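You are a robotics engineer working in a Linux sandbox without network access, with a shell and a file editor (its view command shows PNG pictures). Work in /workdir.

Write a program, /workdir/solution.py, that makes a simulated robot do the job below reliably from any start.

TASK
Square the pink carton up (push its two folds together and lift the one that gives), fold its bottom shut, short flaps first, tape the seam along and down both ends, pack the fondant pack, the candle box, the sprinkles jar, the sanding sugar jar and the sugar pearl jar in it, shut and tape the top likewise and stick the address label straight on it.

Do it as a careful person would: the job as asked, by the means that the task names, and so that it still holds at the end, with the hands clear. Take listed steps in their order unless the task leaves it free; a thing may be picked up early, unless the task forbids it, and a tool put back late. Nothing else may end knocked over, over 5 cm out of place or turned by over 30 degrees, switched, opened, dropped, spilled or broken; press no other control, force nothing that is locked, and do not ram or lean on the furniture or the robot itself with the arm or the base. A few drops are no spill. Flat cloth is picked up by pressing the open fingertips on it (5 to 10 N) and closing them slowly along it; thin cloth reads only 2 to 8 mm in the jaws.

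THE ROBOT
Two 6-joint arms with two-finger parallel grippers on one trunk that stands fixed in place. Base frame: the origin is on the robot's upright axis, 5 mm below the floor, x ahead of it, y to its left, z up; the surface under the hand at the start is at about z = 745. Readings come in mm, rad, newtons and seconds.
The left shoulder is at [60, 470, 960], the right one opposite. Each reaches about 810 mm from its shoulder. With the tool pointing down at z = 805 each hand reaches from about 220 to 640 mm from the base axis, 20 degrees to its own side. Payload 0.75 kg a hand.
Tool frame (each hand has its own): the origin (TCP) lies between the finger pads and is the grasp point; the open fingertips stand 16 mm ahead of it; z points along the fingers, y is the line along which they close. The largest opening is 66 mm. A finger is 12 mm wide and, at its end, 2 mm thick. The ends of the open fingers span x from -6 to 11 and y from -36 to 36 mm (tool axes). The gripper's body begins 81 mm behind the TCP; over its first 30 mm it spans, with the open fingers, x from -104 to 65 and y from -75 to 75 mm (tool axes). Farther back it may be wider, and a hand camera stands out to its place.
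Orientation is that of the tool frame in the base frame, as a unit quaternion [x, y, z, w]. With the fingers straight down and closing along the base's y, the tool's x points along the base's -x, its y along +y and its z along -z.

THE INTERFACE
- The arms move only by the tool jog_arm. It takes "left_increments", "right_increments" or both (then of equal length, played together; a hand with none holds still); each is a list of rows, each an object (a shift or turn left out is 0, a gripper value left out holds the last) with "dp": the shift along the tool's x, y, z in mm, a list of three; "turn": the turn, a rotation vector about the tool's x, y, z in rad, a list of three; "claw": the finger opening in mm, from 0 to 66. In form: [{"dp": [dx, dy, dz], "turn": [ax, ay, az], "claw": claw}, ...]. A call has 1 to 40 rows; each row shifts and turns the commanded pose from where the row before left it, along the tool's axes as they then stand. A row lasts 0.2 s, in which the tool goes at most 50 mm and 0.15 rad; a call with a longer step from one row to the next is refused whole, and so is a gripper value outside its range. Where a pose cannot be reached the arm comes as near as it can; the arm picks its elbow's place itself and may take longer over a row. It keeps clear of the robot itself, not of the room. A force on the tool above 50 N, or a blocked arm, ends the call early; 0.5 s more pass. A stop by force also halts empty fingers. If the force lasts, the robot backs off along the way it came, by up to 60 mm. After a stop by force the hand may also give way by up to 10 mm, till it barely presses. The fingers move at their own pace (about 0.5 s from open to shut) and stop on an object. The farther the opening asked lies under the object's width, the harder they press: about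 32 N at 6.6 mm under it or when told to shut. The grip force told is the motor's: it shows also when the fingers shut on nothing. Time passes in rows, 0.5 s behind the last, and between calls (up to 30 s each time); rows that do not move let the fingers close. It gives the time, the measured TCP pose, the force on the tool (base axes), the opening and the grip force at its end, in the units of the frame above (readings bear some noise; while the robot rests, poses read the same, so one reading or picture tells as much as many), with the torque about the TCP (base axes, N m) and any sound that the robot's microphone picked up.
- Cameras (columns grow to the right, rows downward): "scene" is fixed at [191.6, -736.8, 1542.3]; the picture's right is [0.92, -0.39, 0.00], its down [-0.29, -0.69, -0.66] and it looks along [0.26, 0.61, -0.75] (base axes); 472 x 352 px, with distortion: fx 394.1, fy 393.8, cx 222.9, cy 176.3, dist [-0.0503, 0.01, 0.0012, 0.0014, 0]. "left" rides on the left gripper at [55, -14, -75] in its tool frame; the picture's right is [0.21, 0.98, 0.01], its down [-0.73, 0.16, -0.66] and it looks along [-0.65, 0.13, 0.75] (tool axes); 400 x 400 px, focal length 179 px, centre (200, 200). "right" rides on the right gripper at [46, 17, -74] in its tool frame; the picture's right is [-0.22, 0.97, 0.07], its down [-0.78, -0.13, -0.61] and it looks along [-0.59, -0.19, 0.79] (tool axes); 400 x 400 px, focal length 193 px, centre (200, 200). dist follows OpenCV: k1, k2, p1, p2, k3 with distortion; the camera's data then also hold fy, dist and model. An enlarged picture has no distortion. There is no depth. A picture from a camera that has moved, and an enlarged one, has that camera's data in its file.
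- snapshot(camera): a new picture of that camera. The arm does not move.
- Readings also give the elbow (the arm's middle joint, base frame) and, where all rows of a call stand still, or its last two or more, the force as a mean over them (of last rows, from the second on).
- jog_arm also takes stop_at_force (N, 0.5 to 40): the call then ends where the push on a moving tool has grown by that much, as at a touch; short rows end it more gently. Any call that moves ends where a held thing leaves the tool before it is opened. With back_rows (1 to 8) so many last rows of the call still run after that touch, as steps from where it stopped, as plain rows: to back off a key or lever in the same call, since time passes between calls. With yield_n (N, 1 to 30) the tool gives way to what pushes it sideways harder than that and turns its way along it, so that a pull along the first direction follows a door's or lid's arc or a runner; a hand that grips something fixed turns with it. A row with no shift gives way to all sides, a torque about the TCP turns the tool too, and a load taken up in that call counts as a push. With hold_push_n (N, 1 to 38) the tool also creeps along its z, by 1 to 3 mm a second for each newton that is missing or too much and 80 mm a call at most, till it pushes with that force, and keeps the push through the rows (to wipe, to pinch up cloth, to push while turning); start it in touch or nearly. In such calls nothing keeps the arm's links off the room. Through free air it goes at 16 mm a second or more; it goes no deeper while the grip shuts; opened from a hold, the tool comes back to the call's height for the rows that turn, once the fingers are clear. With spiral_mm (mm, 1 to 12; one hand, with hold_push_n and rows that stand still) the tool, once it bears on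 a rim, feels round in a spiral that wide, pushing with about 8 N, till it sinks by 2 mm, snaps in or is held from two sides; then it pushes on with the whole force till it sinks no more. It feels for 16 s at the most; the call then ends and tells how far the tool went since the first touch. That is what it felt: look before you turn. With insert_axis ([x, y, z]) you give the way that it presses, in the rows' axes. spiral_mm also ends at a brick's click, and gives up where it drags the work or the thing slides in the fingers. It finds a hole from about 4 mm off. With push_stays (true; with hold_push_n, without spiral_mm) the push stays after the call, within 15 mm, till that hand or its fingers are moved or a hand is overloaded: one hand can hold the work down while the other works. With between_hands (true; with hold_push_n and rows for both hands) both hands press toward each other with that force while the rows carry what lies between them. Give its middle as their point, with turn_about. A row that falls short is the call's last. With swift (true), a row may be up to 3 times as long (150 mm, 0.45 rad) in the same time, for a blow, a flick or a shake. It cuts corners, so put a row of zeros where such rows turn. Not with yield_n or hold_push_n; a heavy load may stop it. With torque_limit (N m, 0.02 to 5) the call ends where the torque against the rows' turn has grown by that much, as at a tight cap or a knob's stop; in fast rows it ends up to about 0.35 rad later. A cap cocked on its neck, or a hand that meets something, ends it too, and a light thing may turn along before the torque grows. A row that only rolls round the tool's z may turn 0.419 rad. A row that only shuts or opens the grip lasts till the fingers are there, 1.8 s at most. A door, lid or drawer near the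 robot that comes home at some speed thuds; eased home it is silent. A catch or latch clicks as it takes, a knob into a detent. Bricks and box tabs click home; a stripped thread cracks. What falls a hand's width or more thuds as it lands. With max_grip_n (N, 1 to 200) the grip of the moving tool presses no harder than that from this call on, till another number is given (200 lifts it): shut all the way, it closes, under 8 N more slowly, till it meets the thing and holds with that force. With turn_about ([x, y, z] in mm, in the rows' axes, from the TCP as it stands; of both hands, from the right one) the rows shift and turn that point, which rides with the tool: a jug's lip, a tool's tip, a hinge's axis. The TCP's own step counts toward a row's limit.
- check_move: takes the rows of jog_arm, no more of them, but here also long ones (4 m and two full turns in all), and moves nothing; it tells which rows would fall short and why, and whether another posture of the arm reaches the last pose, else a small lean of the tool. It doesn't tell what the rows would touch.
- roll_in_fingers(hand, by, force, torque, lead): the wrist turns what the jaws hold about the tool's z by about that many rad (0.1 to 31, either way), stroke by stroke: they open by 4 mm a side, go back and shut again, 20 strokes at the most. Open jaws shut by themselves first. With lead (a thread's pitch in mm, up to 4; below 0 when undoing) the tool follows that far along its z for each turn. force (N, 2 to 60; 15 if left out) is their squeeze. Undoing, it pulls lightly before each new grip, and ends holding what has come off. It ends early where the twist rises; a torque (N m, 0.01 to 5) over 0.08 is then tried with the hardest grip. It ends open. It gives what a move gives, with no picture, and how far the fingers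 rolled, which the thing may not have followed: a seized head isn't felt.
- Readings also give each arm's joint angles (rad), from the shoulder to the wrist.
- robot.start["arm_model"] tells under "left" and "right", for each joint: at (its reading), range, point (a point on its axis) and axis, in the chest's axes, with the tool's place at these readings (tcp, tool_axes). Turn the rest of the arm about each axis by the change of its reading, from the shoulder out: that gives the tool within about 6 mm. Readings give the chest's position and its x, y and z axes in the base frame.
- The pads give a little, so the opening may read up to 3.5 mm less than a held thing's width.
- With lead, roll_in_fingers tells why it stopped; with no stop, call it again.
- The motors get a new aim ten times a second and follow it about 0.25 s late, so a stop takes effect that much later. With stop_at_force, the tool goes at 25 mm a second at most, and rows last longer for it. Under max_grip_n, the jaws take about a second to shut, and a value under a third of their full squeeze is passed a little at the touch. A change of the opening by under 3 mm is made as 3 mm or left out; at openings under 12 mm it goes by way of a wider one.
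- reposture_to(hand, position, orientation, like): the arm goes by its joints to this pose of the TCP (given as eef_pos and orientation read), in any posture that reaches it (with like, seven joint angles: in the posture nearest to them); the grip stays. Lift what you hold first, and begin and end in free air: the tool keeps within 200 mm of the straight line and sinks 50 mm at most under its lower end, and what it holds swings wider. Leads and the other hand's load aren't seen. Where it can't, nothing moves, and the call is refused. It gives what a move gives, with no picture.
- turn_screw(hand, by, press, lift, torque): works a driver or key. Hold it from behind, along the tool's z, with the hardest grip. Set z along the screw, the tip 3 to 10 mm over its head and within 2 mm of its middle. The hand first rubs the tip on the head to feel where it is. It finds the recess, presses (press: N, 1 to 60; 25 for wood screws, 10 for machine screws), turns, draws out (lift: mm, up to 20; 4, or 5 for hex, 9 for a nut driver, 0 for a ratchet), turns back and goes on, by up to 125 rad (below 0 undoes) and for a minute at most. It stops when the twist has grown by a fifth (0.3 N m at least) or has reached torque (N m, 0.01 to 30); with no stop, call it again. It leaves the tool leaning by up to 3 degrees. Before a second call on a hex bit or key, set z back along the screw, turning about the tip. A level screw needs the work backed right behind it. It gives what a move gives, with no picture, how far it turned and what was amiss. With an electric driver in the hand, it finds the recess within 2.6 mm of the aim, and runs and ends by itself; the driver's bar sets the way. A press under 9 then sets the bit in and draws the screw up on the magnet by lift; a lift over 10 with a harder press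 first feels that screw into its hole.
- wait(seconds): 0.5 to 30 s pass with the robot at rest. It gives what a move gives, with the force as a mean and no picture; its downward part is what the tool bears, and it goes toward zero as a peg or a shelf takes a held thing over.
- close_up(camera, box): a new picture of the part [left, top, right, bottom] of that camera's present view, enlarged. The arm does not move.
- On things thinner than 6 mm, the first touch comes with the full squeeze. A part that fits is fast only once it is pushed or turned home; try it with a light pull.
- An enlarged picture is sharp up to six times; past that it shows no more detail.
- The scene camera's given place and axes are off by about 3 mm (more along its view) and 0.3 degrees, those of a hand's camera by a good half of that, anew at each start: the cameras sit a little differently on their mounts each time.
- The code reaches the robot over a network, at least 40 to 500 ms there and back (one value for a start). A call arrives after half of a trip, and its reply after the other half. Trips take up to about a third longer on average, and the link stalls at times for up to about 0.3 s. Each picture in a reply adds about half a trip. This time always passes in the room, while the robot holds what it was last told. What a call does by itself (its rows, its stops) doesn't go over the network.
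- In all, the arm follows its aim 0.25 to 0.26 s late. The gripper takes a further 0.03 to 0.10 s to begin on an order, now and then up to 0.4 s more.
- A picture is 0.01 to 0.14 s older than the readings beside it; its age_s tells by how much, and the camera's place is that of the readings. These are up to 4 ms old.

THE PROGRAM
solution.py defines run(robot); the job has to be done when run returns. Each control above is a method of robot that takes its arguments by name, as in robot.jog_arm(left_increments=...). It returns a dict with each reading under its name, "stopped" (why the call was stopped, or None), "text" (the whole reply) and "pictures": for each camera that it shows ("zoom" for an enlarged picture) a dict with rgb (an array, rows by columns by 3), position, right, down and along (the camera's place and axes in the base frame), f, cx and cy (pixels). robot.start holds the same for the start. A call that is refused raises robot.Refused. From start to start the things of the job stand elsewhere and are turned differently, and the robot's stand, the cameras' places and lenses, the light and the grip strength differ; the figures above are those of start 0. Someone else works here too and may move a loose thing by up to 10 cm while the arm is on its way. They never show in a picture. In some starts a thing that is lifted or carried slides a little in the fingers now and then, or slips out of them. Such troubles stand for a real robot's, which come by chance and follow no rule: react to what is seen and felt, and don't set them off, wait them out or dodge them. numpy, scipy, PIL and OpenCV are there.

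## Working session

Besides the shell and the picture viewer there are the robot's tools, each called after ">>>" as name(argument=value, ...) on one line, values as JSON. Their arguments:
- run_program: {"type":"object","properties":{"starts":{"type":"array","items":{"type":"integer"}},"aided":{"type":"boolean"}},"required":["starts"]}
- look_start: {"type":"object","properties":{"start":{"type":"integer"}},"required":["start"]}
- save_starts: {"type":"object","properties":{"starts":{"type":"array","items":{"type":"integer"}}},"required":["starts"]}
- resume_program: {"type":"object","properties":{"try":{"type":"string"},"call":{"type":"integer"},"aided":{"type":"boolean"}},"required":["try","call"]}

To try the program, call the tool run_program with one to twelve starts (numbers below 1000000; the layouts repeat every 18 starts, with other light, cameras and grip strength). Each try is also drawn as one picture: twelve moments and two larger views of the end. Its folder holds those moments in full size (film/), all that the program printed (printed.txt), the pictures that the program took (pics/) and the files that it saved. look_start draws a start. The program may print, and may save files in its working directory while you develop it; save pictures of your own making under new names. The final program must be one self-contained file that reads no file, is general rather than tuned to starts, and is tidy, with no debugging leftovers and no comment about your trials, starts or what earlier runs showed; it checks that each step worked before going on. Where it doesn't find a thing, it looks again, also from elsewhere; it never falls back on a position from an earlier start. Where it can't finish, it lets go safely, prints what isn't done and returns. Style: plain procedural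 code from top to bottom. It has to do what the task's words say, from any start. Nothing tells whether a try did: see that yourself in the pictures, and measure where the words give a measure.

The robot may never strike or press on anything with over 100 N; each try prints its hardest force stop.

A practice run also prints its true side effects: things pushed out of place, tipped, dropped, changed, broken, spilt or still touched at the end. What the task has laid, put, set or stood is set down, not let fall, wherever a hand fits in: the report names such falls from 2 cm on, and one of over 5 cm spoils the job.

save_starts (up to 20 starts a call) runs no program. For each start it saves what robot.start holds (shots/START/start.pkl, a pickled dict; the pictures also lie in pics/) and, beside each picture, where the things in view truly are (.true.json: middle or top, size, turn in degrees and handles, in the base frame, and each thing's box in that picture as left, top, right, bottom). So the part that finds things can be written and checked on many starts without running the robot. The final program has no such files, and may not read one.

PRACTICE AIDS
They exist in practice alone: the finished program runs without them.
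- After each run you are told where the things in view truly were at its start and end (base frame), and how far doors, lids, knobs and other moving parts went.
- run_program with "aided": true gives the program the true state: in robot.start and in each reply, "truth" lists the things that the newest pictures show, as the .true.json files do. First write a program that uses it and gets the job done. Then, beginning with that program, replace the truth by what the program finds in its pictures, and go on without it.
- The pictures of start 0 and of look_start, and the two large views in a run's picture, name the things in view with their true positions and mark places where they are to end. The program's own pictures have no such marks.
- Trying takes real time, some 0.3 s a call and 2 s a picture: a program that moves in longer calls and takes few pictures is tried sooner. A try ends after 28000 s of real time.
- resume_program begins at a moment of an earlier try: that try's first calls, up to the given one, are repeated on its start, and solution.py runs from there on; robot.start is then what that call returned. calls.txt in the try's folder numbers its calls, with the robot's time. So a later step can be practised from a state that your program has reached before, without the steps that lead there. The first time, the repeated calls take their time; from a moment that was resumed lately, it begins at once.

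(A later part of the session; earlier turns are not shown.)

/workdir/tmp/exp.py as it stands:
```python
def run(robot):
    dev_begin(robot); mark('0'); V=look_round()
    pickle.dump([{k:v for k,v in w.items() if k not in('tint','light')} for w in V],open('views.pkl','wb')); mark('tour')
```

View /workdir/tmp/a.png

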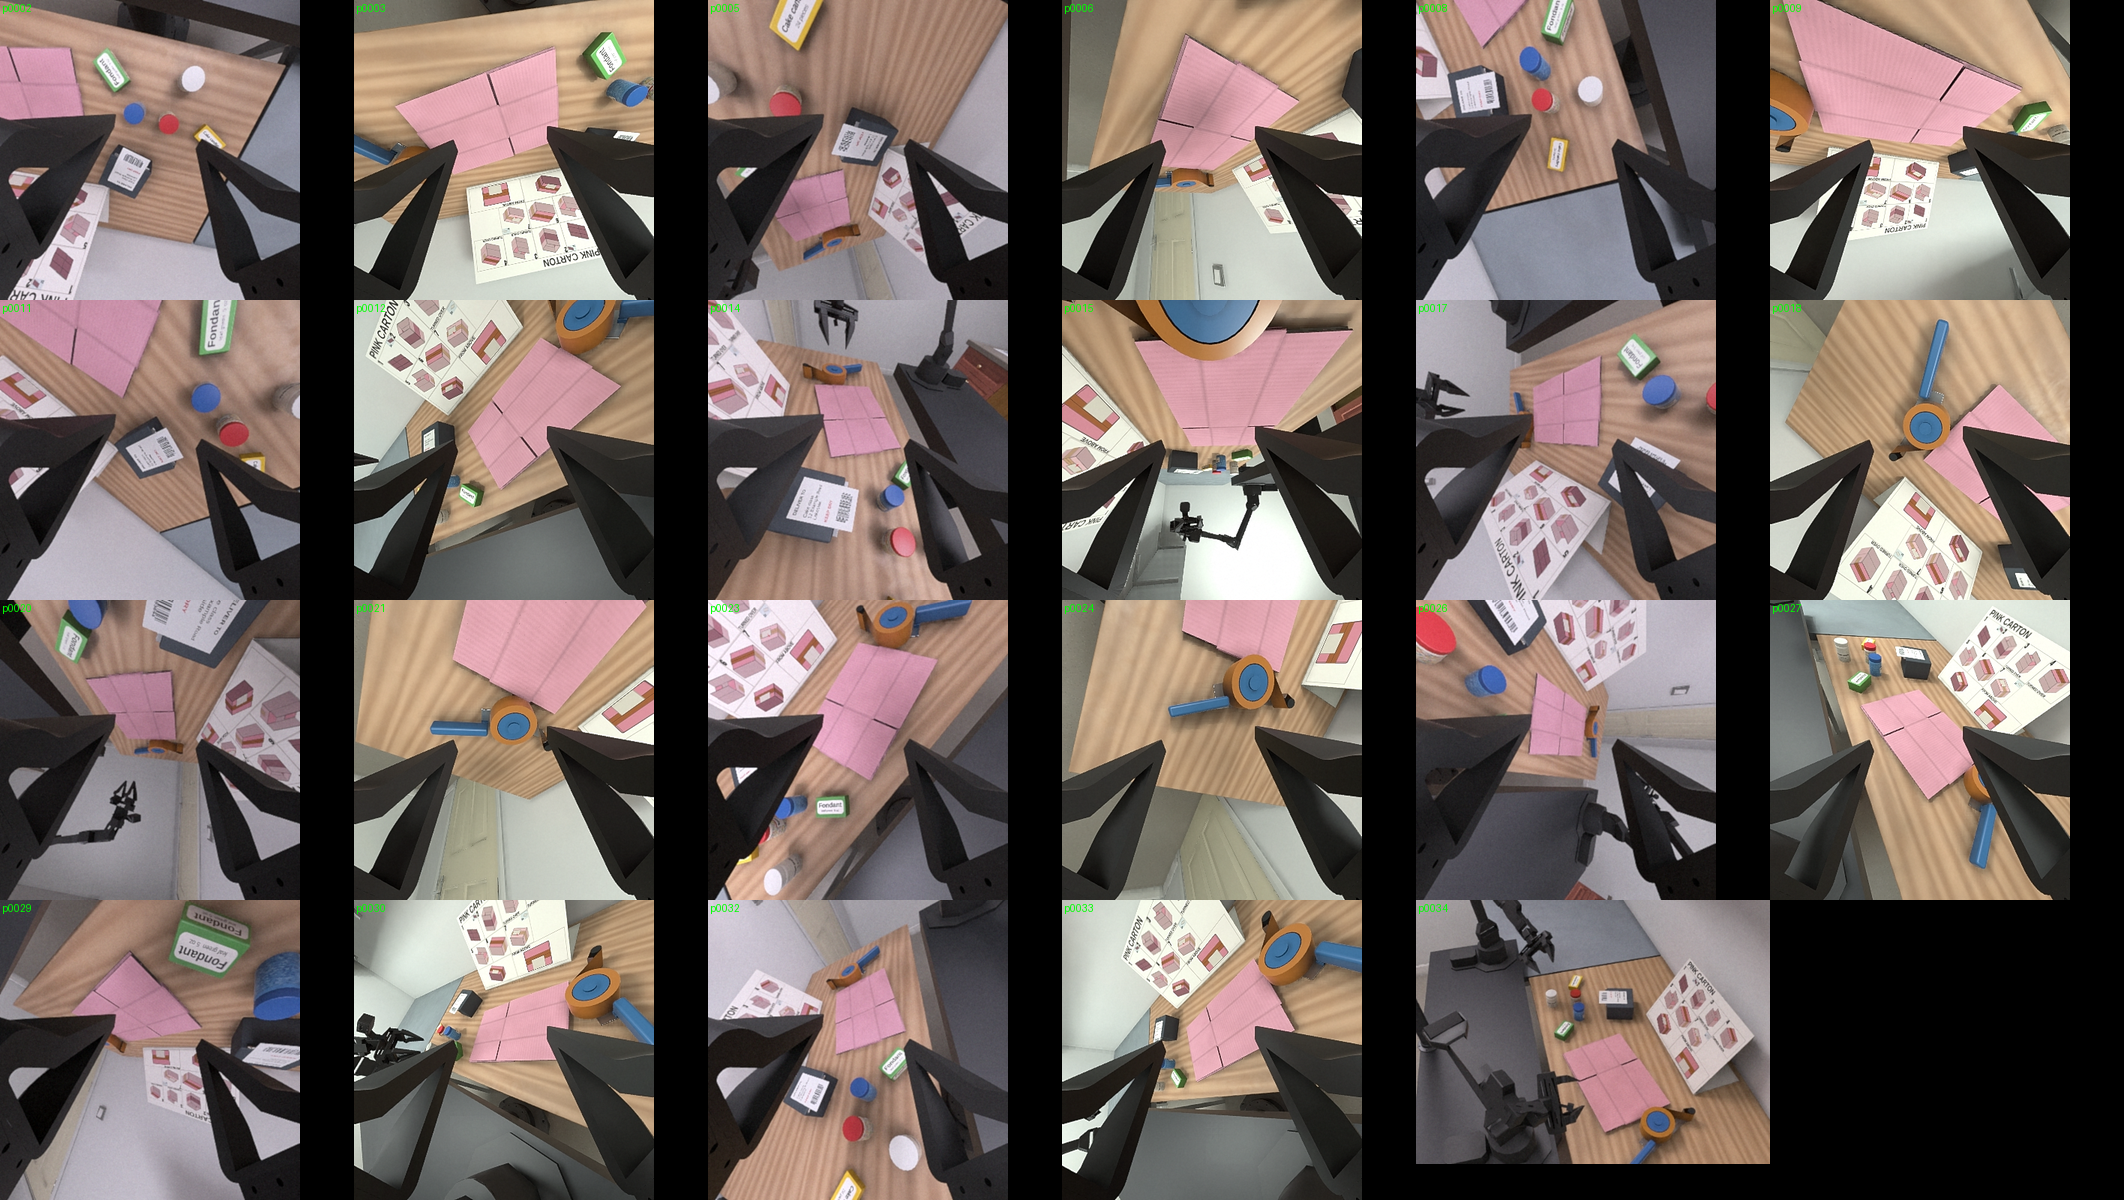

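```bash
cd /workdir && wc -l src/*.py && cat src/base.py
```

```text
  341 src/base.py
  198 src/base_old.py
  114 src/dev.py
   19 src/dev0.py
  102 src/flaps.py
  150 src/goods.py
   53 src/see.py
   28 src/survey.py
   57 src/tape.py
 1062 total
import re

import cv2
import numpy as np
from scipy.optimize import least_squares
from scipy.spatial.transform import Rotation

HANDS = ("left", "right")
SIDE = {"left": 1.0, "right": -1.0}
UP = np.array([0.0, 0.0, 1.0])
TIP = 16.0              # the fingertips stand this far ahead of the TCP

S = {}                  # what is known so far: the robot, its last reading, the commanded poses, the things


class Failed(Exception):
    """A step did not work and could not be put right."""


# ---------------------------------------------------------------- geometry

def vec(*v):
    return np.array(v, float)


def unit(v):
    return np.asarray(v, float) / np.linalg.norm(v)


def heading(deg):
    return vec(np.cos(np.radians(deg)), np.sin(np.radians(deg)), 0)


def bearing(v):
    return np.degrees(np.arctan2(v[1], v[0]))


def wrap(deg, period=360.0):
    return (deg + period / 2) % period - period / 2


def spin(axis, deg):
    return Rotation.from_rotvec(unit(axis) * np.radians(deg)).as_matrix()


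def rotvec(R):
    return Rotation.from_matrix(R).as_rotvec()


def rotmat(v):
    return Rotation.from_rotvec(v).as_matrix()


def aim(z, y=None, x=None):
    """Tool axes with the fingers along z, and the tool's y or x as near as can be to the one given."""
    z = unit(z)
    y = unit(np.cross(z, x)) if y is None else unit(y - z * np.dot(y, z))
    return np.column_stack([np.cross(y, z), y, z])


# ---------------------------------------------------------------- the arms

UPPER_ARM, FOREARM, HAND = 305.85, 300.0, 199.7
ELBOW_SET = np.arctan2(59.55, 300.0)
LOW = vec(-3.054, -1.815, 0.035, -3.054, -1.832, -3.054)
HIGH = vec(3.054, 1.221, 3.106, 3.054, 2.199, 3.054)
STIFFNESS = vec(50, 230, 230, 65, 45, 10)       # of the joints, N m for each radian
FRICTION = vec(4, 12, 12, 4, 3, 8) / 1000       # so many radians a joint stays behind its motor's aim
SAG = vec(15, 30, 35, 60, 60, 60) / 1000        # and at most so many it gives way under the weight
LONGEST_LEAD = 75.0     # the robot drops a command that lies farther than this from the tool
STATE = ("aim", "lead", "push", "sense")
MIRROR = np.diag([1.0, -1.0, 1.0])
TOOL_AT_ZERO = np.array([[0.0, 0, 1], [0, 1, 0], [-1, 0, 0]])


def about(i, rad):
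    c, s = np.cos(rad), np.sin(rad)
    R = np.eye(3)
    j, k = (i + 1) % 3, (i + 2) % 3
    R[j, j], R[j, k], R[k, j], R[k, k] = c, -s, s, c
    return R


def arm_points(hand, q):
    """Elbow, wrist, TCP and tool axes at the six joint angles q."""
    R = about(2, q[0]) @ about(1, q[1])
    elbow = vec(60, -470, 960) + R @ vec(59.55, 0, 300)
    R = R @ about(1, q[2] - np.pi / 2)
    wrist = elbow + FOREARM * R[:, 0]
    R = R @ about(0, q[3]) @ about(1, q[4]) @ about(0, q[5])
    M = MIRROR if hand == "left" else np.eye(3)
    return M @ elbow, M @ wrist, M @ (wrist + HAND * R[:, 0]), M @ R @ TOOL_AT_ZERO @ M


def joints_for(hand, p, R, near):
    """The joint angles nearest to `near` for a pose, whatever their range; None beyond the arm's length."""
    if hand == "left":
        p, R = MIRROR @ p, MIRROR @ R @ MIRROR
    w = p - HAND * R[:, 2] - vec(60, -470, 960)
    out, far = np.hypot(w[0], w[1]), np.linalg.norm(w)
    if not 120 < far < UPPER_ARM + FOREARM - 1:
        return None
    lift = np.arccos((UPPER_ARM ** 2 + far ** 2 - FOREARM ** 2) / (2 * UPPER_ARM * far))
    bend = np.arccos((far ** 2 - UPPER_ARM ** 2 - FOREARM ** 2) / (2 * UPPER_ARM * FOREARM))
    q = [np.arctan2(w[1], w[0]), np.arctan2(out, w[2]) - lift - ELBOW_SET, bend + ELBOW_SET]
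    W = (about(2, q[0]) @ about(1, q[1] + q[2] - np.pi / 2)).T @ R @ TOOL_AT_ZERO.T
    ways = []
    for s in (1, -1):
        way = vec(*q, np.arctan2(s * W[1, 0], -s * W[2, 0]), s * np.arccos(np.clip(W[0, 0], -1, 1)),
                  np.arctan2(s * W[0, 1], s * W[0, 2]))
        ways.append(near + wrap(way - near, 2 * np.pi))
    return min(ways, key=lambda way: np.abs(way - near).sum())


def joint_room(q):
    return -1.0 if q is None else min((q - LOW).min(), (HIGH - q).min())


def jacobian(hand, q):
    """Metres and radians at the TCP for each radian of each joint."""
    p, R = arm_points(hand, q)[2:]
    columns = []
    for nudge in 1e-5 * np.eye(6):
        p1, R1 = arm_points(hand, q + nudge)[2:]
        columns.append(np.r_[(p1 - p) / 1000, rotvec(R1 @ R.T)] / 1e-5)
    return np.column_stack(columns)


def read_pose(hand):
    r = S["reading"]
    return np.array(r[hand + "_eef_pos"], float), Rotation.from_quat(r[hand + "_orientation"]).as_matrix()


def joints(hand):
    """The true joint angles: those read, put right by the offsets found in the calibration."""
    q = np.delete(np.array(S["reading"][hand + "_joint angles"], float), 2)
    finer = joints_for(hand, *read_pose(hand), q)
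    return (q if finer is None or np.abs(finer - q).max() > 0.03 else finer) + S["offset"][hand]


def pose(hand):
    return arm_points(hand, joints(hand))[2:]


def force(hand):
    return np.array(S["reading"][hand + "_wrist_force"], float)


def moment(hand):
    return np.array(S["reading"][hand + "_moment"], float)


def opening(hand):
    return S["reading"][hand + "_gripper_width"]


def aimed(hand):
    return arm_points(hand, S["aim"][hand])[2:]


def way(p=None, R=None, claw=None, push=None, q=None):
    """A way point: reached along a line, or with all joints turning evenly if they are given.

    `push` is the force that the hand is to press with there, with or without a torque about the TCP."""
    return dict(p=p, R=R, claw=claw, push=None if push is None else np.r_[push, 0, 0, 0][:6], q=q)


def leg(hand, q0, point, speed, turn, rows=None):
    """The joint angles from q0 to a way point, one row apart."""
    p0, R0 = arm_points(hand, q0)[2:]
    if point["q"] is not None:
        change = point["q"] - q0
        rates = [jacobian(hand, q0 + t * change) @ change for t in np.linspace(0, 1, 5)]
        need = max(max(np.linalg.norm(r[:3]) * 5000 / speed, np.linalg.norm(r[3:]) / turn) for r in rates)
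        rows = rows or int(max(need, np.abs(change).max() / 0.2)) + 1
        return [q0 + change * k / rows for k in range(1, rows + 1)]
    shift = np.zeros(3) if point["p"] is None else point["p"] - p0
    twist = np.zeros(3) if point["R"] is None else rotvec(R0.T @ point["R"])
    rows = rows or int(max(np.linalg.norm(shift) * 5 / speed, np.linalg.norm(twist) / turn)) + 1
    out = [q0]
    for k in range(1, rows + 1):
        out.append(joints_for(hand, p0 + shift * k / rows, R0 @ rotmat(twist * k / rows), out[-1]))
        if joint_room(out[-1]) < 0:
            raise Failed(f"the {hand} arm does not reach {np.round(p0 + shift * k / rows)}")
    return out[1:]


def ordered(hand, q, lead):
    """The pose to command so that the motors aim `lead` beyond the true joint angles q."""
    return arm_points(hand, np.clip(q + lead - S["offset"][hand], LOW + 0.01, HIGH - 0.01))[2:]


def lead_for(hand, q, push):
    """How far the motors must aim beyond the joint angles q for the hand to press with that force and torque."""
    J = jacobian(hand, q)
    lead = J.T @ push / STIFFNESS
    return lead / max(1.0, 1000 * np.linalg.norm(J[:3] @ lead) / (0.7 * LONGEST_LEAD))


def strain(hand):
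    return np.linalg.norm(S["command"][hand][0] - read_pose(hand)[0])


def state_of(hand):
    return np.array([S[key][hand] for key in STATE])


def plan_rows(paths, speed, turn):
    """For each hand its rows, the hands in time with each other.

    A row holds the joint angles, the motors' lead, the part of it that is a push, the way that each joint last
    turned (its friction acts against that), and the opening."""
    plan = {hand: [(state_of(hand), None)] for hand in paths}
    for i in range(max(len(path) for path in paths.values())):
        points = {hand: path[min(i, len(path) - 1)] for hand, path in paths.items()}
        rows = max(len(leg(hand, plan[hand][-1][0][0], point, speed, turn)) for hand, point in points.items())
        for hand, point in points.items():
            q0, _, push0, sense = plan[hand][-1][0]
            steps = leg(hand, q0, point, speed, turn, rows)
            push1 = 0 if point["push"] is None else lead_for(hand, steps[-1], point["push"])
            for k, (before, q) in enumerate(zip([q0] + steps, steps)):
                sense = np.clip(sense + (q - before) / 0.003, -1, 1)
                push = push0 + (push1 - push0) * (k + 1) / rows
                plan[hand].append((np.array([q, S["trim"][hand] + FRICTION * sense + push, push, sense]), point["claw"]))
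    return {hand: rows[1:] for hand, rows in plan.items()}


def short_rows(plan):
    """The same plan, with rows that are too long for the robot split up."""
    fine, last = {hand: [] for hand in plan}, {hand: state_of(hand) for hand in plan}
    for rows in zip(*plan.values()):
        parts = 1
        for hand, (state, _) in zip(plan, rows):
            (p0, R0), (p1, R1) = ordered(hand, *last[hand][:2]), ordered(hand, *state[:2])
            parts = max(parts, 1 + int(max(np.linalg.norm(p1 - p0) / 45, np.linalg.norm(rotvec(R0.T @ R1)) / 0.135,
                                           np.abs(state[0] - last[hand][0]).max() / 0.25)))
        for hand, (state, claw) in zip(plan, rows):
            fine[hand] += [(last[hand] + (state - last[hand]) * (k + 1) / parts, claw) for k in range(parts)]
            last[hand] = state
    return fine


def play(plan, options):
    """Send planned rows to the robot. Gives why they were stopped, or None, and the commanded poses on the way."""
    orders, passed = {}, {}
    for hand, rows in plan.items():
        passed[hand] = [S["command"][hand]] + [ordered(hand, *state[:2]) for state, _ in rows]
        orders[hand + "_increments"] = [
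            {"dp": (R0.T @ (p1 - p0)).tolist(), "turn": rotvec(R0.T @ R1).tolist(),
             **({} if claw is None else {"claw": float(claw)})}
            for (p0, R0), (p1, R1), (_, claw) in zip(passed[hand], passed[hand][1:], rows)]
    S["reading"] = S["robot"].jog_arm(**orders, **options)
    return S["reading"]["stopped"] or ("out of reach" if "out of reach" in S["reading"]["text"] else None), passed


def move(left=None, right=None, speed=150, turn=0.12, loose=True, **options):
    """Take the hands through way points. Gives why the move was stopped, or None.

    With `loose`, the move goes on when something that lay between the fingers leaves them."""
    paths = {hand: [path] if isinstance(path, dict) else path for hand, path in zip(HANDS, (left, right)) if path}
    plan, restarts = plan_rows(paths, speed, turn), 0
    while any(plan.values()):
        plan = short_rows(plan)
        part = {hand: rows[:40] for hand, rows in plan.items()}
        stopped, passed = play(part, options)
        if stopped and loose and "left the tool" in stopped and restarts < 12:
            restarts += 1
            row = re.search(r"row (\d+)", stopped)
            count = len(next(iter(plan.values())))
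            done = min(int(row[1]) if row else 40, 40, count - 1)
            plan = {hand: plan.get(hand, [(state_of(hand), None)] * count)[done:] for hand in HANDS}
            for hand in HANDS:
                take_stock(hand)
        elif stopped:
            for hand in part if "row's line" in stopped else HANDS:
                take_stock(hand, passed[hand] if "row's line" in stopped else None)
            return stopped
        else:
            for hand, rows in part.items():
                S["command"][hand] = passed[hand][-1]
                for key, value in zip(STATE, rows[-1][0]):
                    S[key][hand] = value
            plan = {hand: rows[40:] for hand, rows in plan.items()}
            for hand in HANDS if max(map(strain, HANDS)) > LONGEST_LEAD else ():
                take_stock(hand)
    return None


def travel(left=None, right=None, speed=200, turn=0.12):
    """Move through free air, and learn from where the hands come to rest how much the joints sag there."""
    stopped = move(left, right, speed, turn)
    if stopped:
        raise Failed("a hand was stopped on its way: " + stopped)
    for hand, path in zip(HANDS, (left, right)):
        if path and strain(hand) > 35 and np.linalg.norm(force(hand)) < 12:
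            goal = way(q=S["aim"][hand])
            take_stock(hand)
            move(**{hand: goal})
        if path:
            short = S["aim"][hand] - joints(hand)
            S["trim"][hand] = np.clip(S["trim"][hand] + 0.8 * short, -SAG, SAG)
            S["aim"][hand], S["lead"][hand] = joints(hand), S["lead"][hand] + short


def take_stock(hand, line=None):
    """Note where a stop has left the commanded pose: on the rows' line as far as the tool got, or else at the tool."""
    p, R = read_pose(hand)
    places = [] if line else [(p, R)]
    for (p0, R0), (p1, R1) in zip(line, line[1:]) if line else []:
        t = np.clip(np.dot(p - p0, p1 - p0) / max(np.dot(p1 - p0, p1 - p0), 1e-9), 0, 1)
        places.append((p0 + t * (p1 - p0), R0 @ rotmat(t * rotvec(R0.T @ R1))))
    S["command"][hand] = min(places, key=lambda place: np.linalg.norm(place[0] - p))
    q = joints_for(hand, *S["command"][hand], joints(hand) - S["offset"][hand])
    S["aim"][hand] = joints(hand)
    S["lead"][hand] = np.zeros(6) if q is None else q + S["offset"][hand] - joints(hand)
    S["push"][hand], S["sense"][hand] = np.zeros(6), np.zeros(6)


def posture(hand, *path):
    """Joint angles for the first way point, from which the arm gets through the others within its range."""
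    steps = [joints_for(hand, path[0]["p"], path[0]["R"], vec(0, 0, 1.5, 0, 1.5, 0))]
    if steps[0] is not None and steps[0][4] < 0:
        steps[0] = wrap(steps[0] * vec(1, 1, 1, 1, -1, 1) + np.pi * vec(0, 0, 0, 1, 0, 1), 2 * np.pi)
    if joint_room(steps[0]) < 0:
        raise Failed(f"the {hand} arm does not reach {np.round(path[0]['p'])}")
    for point in path[1:]:
        steps += leg(hand, steps[-1], point, 150, 0.12)
    return steps[0]


def onto(hand, *path):
    """A way point that takes the arm by its joints to the beginning of a path."""
    return way(q=posture(hand, *path), claw=path[0]["claw"])


def begin(robot):
    S.update(robot=robot, reading=robot.start, command={})
    for key in STATE + ("trim", "offset"):
        S[key] = {hand: np.zeros(6) for hand in HANDS}
    for hand in HANDS:
        take_stock(hand)
```

```bash
cd /workdir && cat src/see.py src/survey.py src/dev.py mk.sh
```

```text
# ---------------------------------------------------------------- pictures

def as_view(camera, picture):
    """A picture with its camera's place; a hand's camera is noted by its place on the hand and the arm's joints."""
    view = {key: picture[key] for key in ("rgb", "f", "cx", "cy")}
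    view.update(camera=camera, fy=picture.get("fy", picture["f"]), dist=picture.get("dist"))
    p, R = np.array(picture["position"], float), np.column_stack([picture[key] for key in ("right", "down", "along")])
    if camera in HANDS:
        tcp, axes = read_pose(camera)
        p, R, view["q"] = axes.T @ (p - tcp), axes.T @ R, joints(camera) - S["offset"][camera]
    view["mount"] = p, R
    smooth = cv2.GaussianBlur(view["rgb"].astype(np.float32), (0, 0), 0.8)
    level = np.log(smooth + 8)
    view["tint"], view["light"] = level[..., ::2] - level[..., 1:2], smooth.max(2)
    return placed(view, S["offset"].get(camera), S["camera error"][camera])


def placed(view, offset, error):
    """The view with its camera put where the joints' offsets and the mount's error say that it is."""
    p, R = view["mount"][0] + error[:3], rotmat(error[3:]) @ view["mount"][1]
    if view["camera"] in HANDS:
        tcp, axes = arm_points(view["camera"], view["q"] + offset)[2:]
        p, R = tcp + axes @ p, axes @ R
    return dict(view, eye=p, axes=R)


def snap(camera):
    return as_view(camera, S["robot"].snapshot(camera=camera)["pictures"][camera])


def project(view, points):
    d = (points - view["eye"]) @ view["axes"]
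    x, y = np.moveaxis(np.clip(d[..., :2] / np.maximum(d[..., 2:], 1), -20, 20), -1, 0)
    if view["dist"] is not None:
        k1, k2, p1, p2, k3 = view["dist"]
        r = np.minimum(x * x + y * y, 1.5)
        gain = 1 + r * (k1 + r * (k2 + r * k3))
        x, y = x * gain + 2 * p1 * x * y + p2 * (r + 2 * x * x), y * gain + p1 * (r + 2 * y * y) + 2 * p2 * x * y
    return np.stack([view["cx"] + view["f"] * x, view["cy"] + view["fy"] * y], -1)


def sample(image, pixels):
    """The image's values at a table of pixel places, NaN outside it."""
    return cv2.remap(np.asarray(image, np.float32), pixels.astype(np.float32), None, cv2.INTER_LINEAR,
                     borderValue=(np.nan,) * 4)


def looking(p, target, roll):
    """A way point from which a hand's camera sees the target in the part of its picture that the fingers leave free."""
    line = target - p
    return way(p, aim(line, x=spin(line, roll) @ vec(-1, 0, -1)) @ spin(vec(0, 1, 0), 18), 66)


# ---------------------------------------------------------------- the first look round

TABLE = 745.0           # roughly, till it is measured
MIDDLE = (440, -220)
# For each hand: the TCP's x, y and height, the spot on the table that it looks at, and its roll.
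TOUR = ((((350, 130, 290), (400, 110), 0), ((300, -250, 270), MIDDLE, 0)),
        (((450, 200, 250), (540, 120), 90), ((280, -100, 170), MIDDLE, 30)),
        (((300, 270, 250), (370, 220), -60), ((300, -350, 170), MIDDLE, -30)),
        (((400, 50, 250), (520, 20), -30), ((250, -300, 270), MIDDLE, -150)),
        (((500, 100, 270), MIDDLE, -120), ((500, -450, 170), MIDDLE, -60)),
        (((450, 100, 270), MIDDLE, -30), ((450, -500, 280), (520, -500), -60)),
        (((500, 100, 270), MIDDLE, 60), ((400, -420, 250), (520, -520), 30)),
        (((250, -150, 270), MIDDLE, -120), ((380, -620, 260), (480, -600), 60)),
        (((250, 100, 270), MIDDLE, 150), ((250, -450, 270), MIDDLE, 120)),
        (((250, 0, 170), MIDDLE, 30), ((250, -500, 270), MIDDLE, 180)),
        (((250, 100, 270), MIDDLE, -90), ((250, -450, 270), MIDDLE, -150)))


def look_round():
    S["camera error"] = {camera: np.zeros(6) for camera in HANDS + ("scene",)}
    views = [as_view(camera, picture) for camera, picture in S["robot"].start["pictures"].items()]
    for stop in TOUR:
        travel(**{hand: onto(hand, looking(vec(*p) + TABLE * UP, vec(*spot, TABLE), roll))
                  for hand, (p, spot, roll) in zip(HANDS, stop)})
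        views += [snap(hand) for hand in HANDS]
    return views + [snap("scene")]

# ================================================================ practice harness
import json, pickle, copy, os, time as _time
np.set_printoptions(precision=1,suppress=True,linewidth=200)
_LOG=open('log.txt','a')
def log(*a):
    print(*a,file=_LOG); _LOG.flush()
TR={}
class Dev:
    def __init__(s,robot,n=0):
        s.r=robot; s.n=n; s.start=robot.start; s.Refused=robot.Refused; s.take(robot.start); s.rec=open('rec.pkl','ab')
    def take(s,r):
        if r.get('truth'):
            for t in r['truth']: t['n']=s.n; TR[t['name'].replace('pink carton ','')]=t
    def __getattr__(s,name):
        f=getattr(s.r,name)
        def g(**k):
            r=f(**k); s.n+=1; s.take(r)
            d={a:b for a,b in r.items() if a not in('pictures',)}
            d['pics']={c:{a:b for a,b in p.items() if a!='rgb'} for c,p in r.get('pictures',{}).items()}
            for c,p in r.get('pictures',{}).items():
                cv2.imwrite(f'p{s.n:04d}.png',p['rgb'][:,:,::-1])
            pickle.dump((s.n,name,{a:b for a,b in k.items() if 'incre' not in a},d,copy.deepcopy({k:S.get(k) for k in('command','trim')+STATE})),s.rec); s.rec.flush()
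            extra=[l for l in r.get('text','').split('\n') if l and not l.startswith(('time','left_','right_','chest','left joints','right joints','stops so far'))]
            if extra and name not in('snapshot','close_up'): log(f'  [{s.n}]',' | '.join(extra)[:260])
            return r
        return g
def mark(tag):
    n=S['robot'].n
    pickle.dump((n,{k:v for k,v in S.items() if k!='robot'},TR),open(f'state_{tag}.pkl','wb'))
    log('MARK',tag,'call',n,'t',S['reading']['time'],_time.strftime('%H:%M:%S'))
def dev_begin(robot,run=None,tag=None):
    if run is None:
        begin(Dev(robot)); return
    import glob
    n,st,tr=pickle.load(open(glob.glob(f'/workdir/runs/{run:03d}_*/state_{tag}.pkl')[0],'rb'))
    TR.update(tr); S.update(st); S['robot']=Dev(robot,n)
    for k in STATE: S.setdefault(k,{h:np.zeros(6) for h in HANDS})
    if 'left_eef_pos' in robot.start: S['reading']=robot.start
def rep(tag='',hands=HANDS):
    s=f"[{S['robot'].n}] {tag} t={S['reading']['time']}"
    for h in ([hands] if isinstance(hands,str) else hands):
        s+=f" | {h[0]} p{pose(h)[0].astype(int)} e{(pose(h)[0]-aimed(h)[0]).round().astype(int)} F{force(h).astype(int)} M{(10*moment(h)).round().astype(int)} w{opening(h)}"
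    log(s)
def _proj(c,P):
    d=np.asarray(P,float)-c['position']; z=d@c['along']
    return np.array([c['cx']+c['f']*(d@c['right'])/z,c['cy']+c['f']*(d@c['down'])/z]),c['f']/z
def peek(P,half=220,tag=''):
    if 'devcam' not in S: S['devcam']={k:v for k,v in S['robot'].snapshot(camera='scene')['pictures']['scene'].items() if k!='rgb'}
    (u,v),k=_proj(S['devcam'],P); w=min(half*k,235); h=w*0.745
    u=np.clip(u,w,472-w); v=np.clip(v,h,352-h)
    S['robot'].close_up(camera='scene',box=[int(u-w),int(v-h),int(u+w),int(v+h)])
    tell(tag)
def tell(tag=''):
    n=S['robot'].n
    s=' '.join(f"{''.join(w[0] for w in k.split())}={t['now']:.0f}" for k,t in sorted(TR.items(),key=lambda e:e[0].split()[::-1]) if 'now' in t and t['n']==n)
    for k in ('pink carton','inside','blue tape gun'):
        t=TR.get(k)
        if t and t['n']==n: s+=f" {k[-6:]}:{np.array(t.get('centre',t.get('top'))).astype(int)} y{t['yaw']:.0f} t{t.get('tilt')}"
    log(f'[{n}] {tag} TRUE',s)
def dev_at(robot,run,n,tag):
    """resume at call n (a picture call, or one followed by another call) of a run"""
    import glob
    dev_begin(robot,run,tag); S['robot'].n=n
    for t in TR.values(): t['n']=min(t['n'],n-1)
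    with open(glob.glob(f'/workdir/runs/{run:03d}_*/rec.pkl')[0],'rb') as f:
        while True:
            r=pickle.load(f)
            if r[0]<=n and 'left_eef_pos' in r[3]: S['reading']=r[3]
            if r[0]==n+1: S.update(r[4]); break

OFF6={'left':np.radians([-1,.8,-.7,2.4,.7,-3.7]),'right':np.radians([-1.5,1.4,-1.5,2.7,2.9,4.7])}
def adopt(off=OFF6):
    S['offset']=off; S['aim']={h:joints_for(h,*S['command'][h],joints(h))+off[h] for h in HANDS}; S['lead']={h:np.zeros(6) for h in HANDS}; S['trim']={h:np.zeros(6) for h in HANDS}
def true_carton():
    """origin = centre of the front wall's inner face; axes a,b,n; wall angle"""
    n0=max(t['n'] for k,t in TR.items() if 'flap' in k or 'wall' in k); ts={k:t for k,t in TR.items() if t['n']==n0}
    th=next((t['now'] if k!='back wall' else 180-t['now'] for k,t in ts.items() if 'wall' in k),None)
    if th is None: th=TR['left wall']['now']
    d=vec(np.cos(np.radians(th)),0,np.sin(np.radians(th))); A=[];B=[]
    mid={'front':vec(0,0,0),'back':150*d,'left':vec(-110,0,0)+75*d,'right':vec(110,0,0)+75*d}; nn=vec(d[2],0,-d[0]); o={'front':-UP,'back':UP,'left':-nn,'right':nn}
    for k,t in ts.items():
        w=k.split()
        if w[-1]=='wall': A.append(mid[w[0]]+1.5*o[w[0]]); B.append(t['centre'])
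        if k=='pink carton': A.append(-1.5*UP); B.append(t['centre'])
        if w[-1]=='flap': A.append(mid[w[0]]+1.5*o[w[0]]+vec(0,(1 if w[1]=='top' else -1)*(47 if w[0] in HANDS else 50.5),0)); B.append(t['pivot'])
    A=np.array(A);B=np.array(B); R=Rotation.align_vectors(B-B.mean(0),A-A.mean(0))[0].as_matrix()
    return B.mean(0)-R@A.mean(0),R,th
def frame(end=-1):
    """middle of the long flaps' hinges at the upper end, seam direction (pointing right or ahead), and the direction across"""
    O,F,th=true_carton(); a=unit(F[:,0]*vec(1,1,0)); a*=np.sign(a@vec(1,-1,0))
    return O+F@vec(75*np.cos(np.radians(th)),50.5*np.sign(F[2,1]),75*np.sin(np.radians(th))),a,np.cross(UP,a)
def truth0(st):
    return {t['name'].replace('pink carton ',''):t for c in ('scene','left','right') for t in json.load(open(f'/workdir/shots/{st%18}/pics/000_{c}.true.json'))['things']}
def true_gun():
    """roller middle and gun axes in the right tool's frame"""
    g=TR['blue tape gun']; p,R=pose('right'); H=vec(*g['handles'][0]); G0=R@spin(vec(0,1,0),-10)@np.diag([-1.,1,-1])
    def f(r):
        G=rotmat(r)@G0
        return np.r_[H+G@vec(92.9,16.6,0)-g['centre'],wrap(bearing(G[:,0])-g['yaw'])*np.hypot(*G[:2,0]),np.degrees(np.arccos(G[2,2]))-g['tilt'],.5*(np.abs(G[2])@g['size']-np.diff(g['foot_top_z'])),r]
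    G=rotmat(least_squares(f,vec(.01,.01,0)).x)@G0
    return R.T@(H+G@vec(232,-33.5,0)-p),R.T@G
def gunrep(C,a,m):
    P,G=true_gun(); p,R=pose('right'); log('   roller',np.array([a,m,UP])@(p+R@P-C),'in hand',P,np.degrees(rotvec(G@np.diag([-1.,1,-1]))))
def see_carton():
    peek(S.get('near',vec(410,-170,840)),260); C,a,m=frame(); S['near']=C
    return C,a,m
NAMES={'fondant pack':'fondant pack','candle box':'candle box','sprinkles jar':'red jar','sanding sugar jar':'blue jar','sugar pearl jar':'white jar','label feeder':'feeder'}
def see_goods(first=False):
    S['robot'].snapshot(camera='scene')
    if os.getcwd()=='/tmp/dry' and not first: return
    for k,name in NAMES.items():
        if k in TR and (first or (name in S['things'] and TR[k]['n']==S['robot'].n)):
            t=TR[k]; S['things'].setdefault(name,{}).update(block(t['centre'],spin(UP,t['yaw']),t['size'],'jar' in k))
#!/bin/bash
# usage: mk.sh parts... < experiment
cd /workdir; cat > tmp/exp.py; (for p in "$@"; do cat src/$p.py; done; cat src/dev.py tmp/exp.py; cat <<'F'

_run=run
def run(robot):
    import traceback
    try: _run(robot)
    except Exception as e:
        log('EXC',repr(e)[:300],[(f.name,f.lineno) for f in traceback.extract_tb(e.__traceback__)][1:],traceback.extract_tb(e.__traceback__)[1].line[:80])
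F
) > solution.py; python3 -m py_compile solution.py
```

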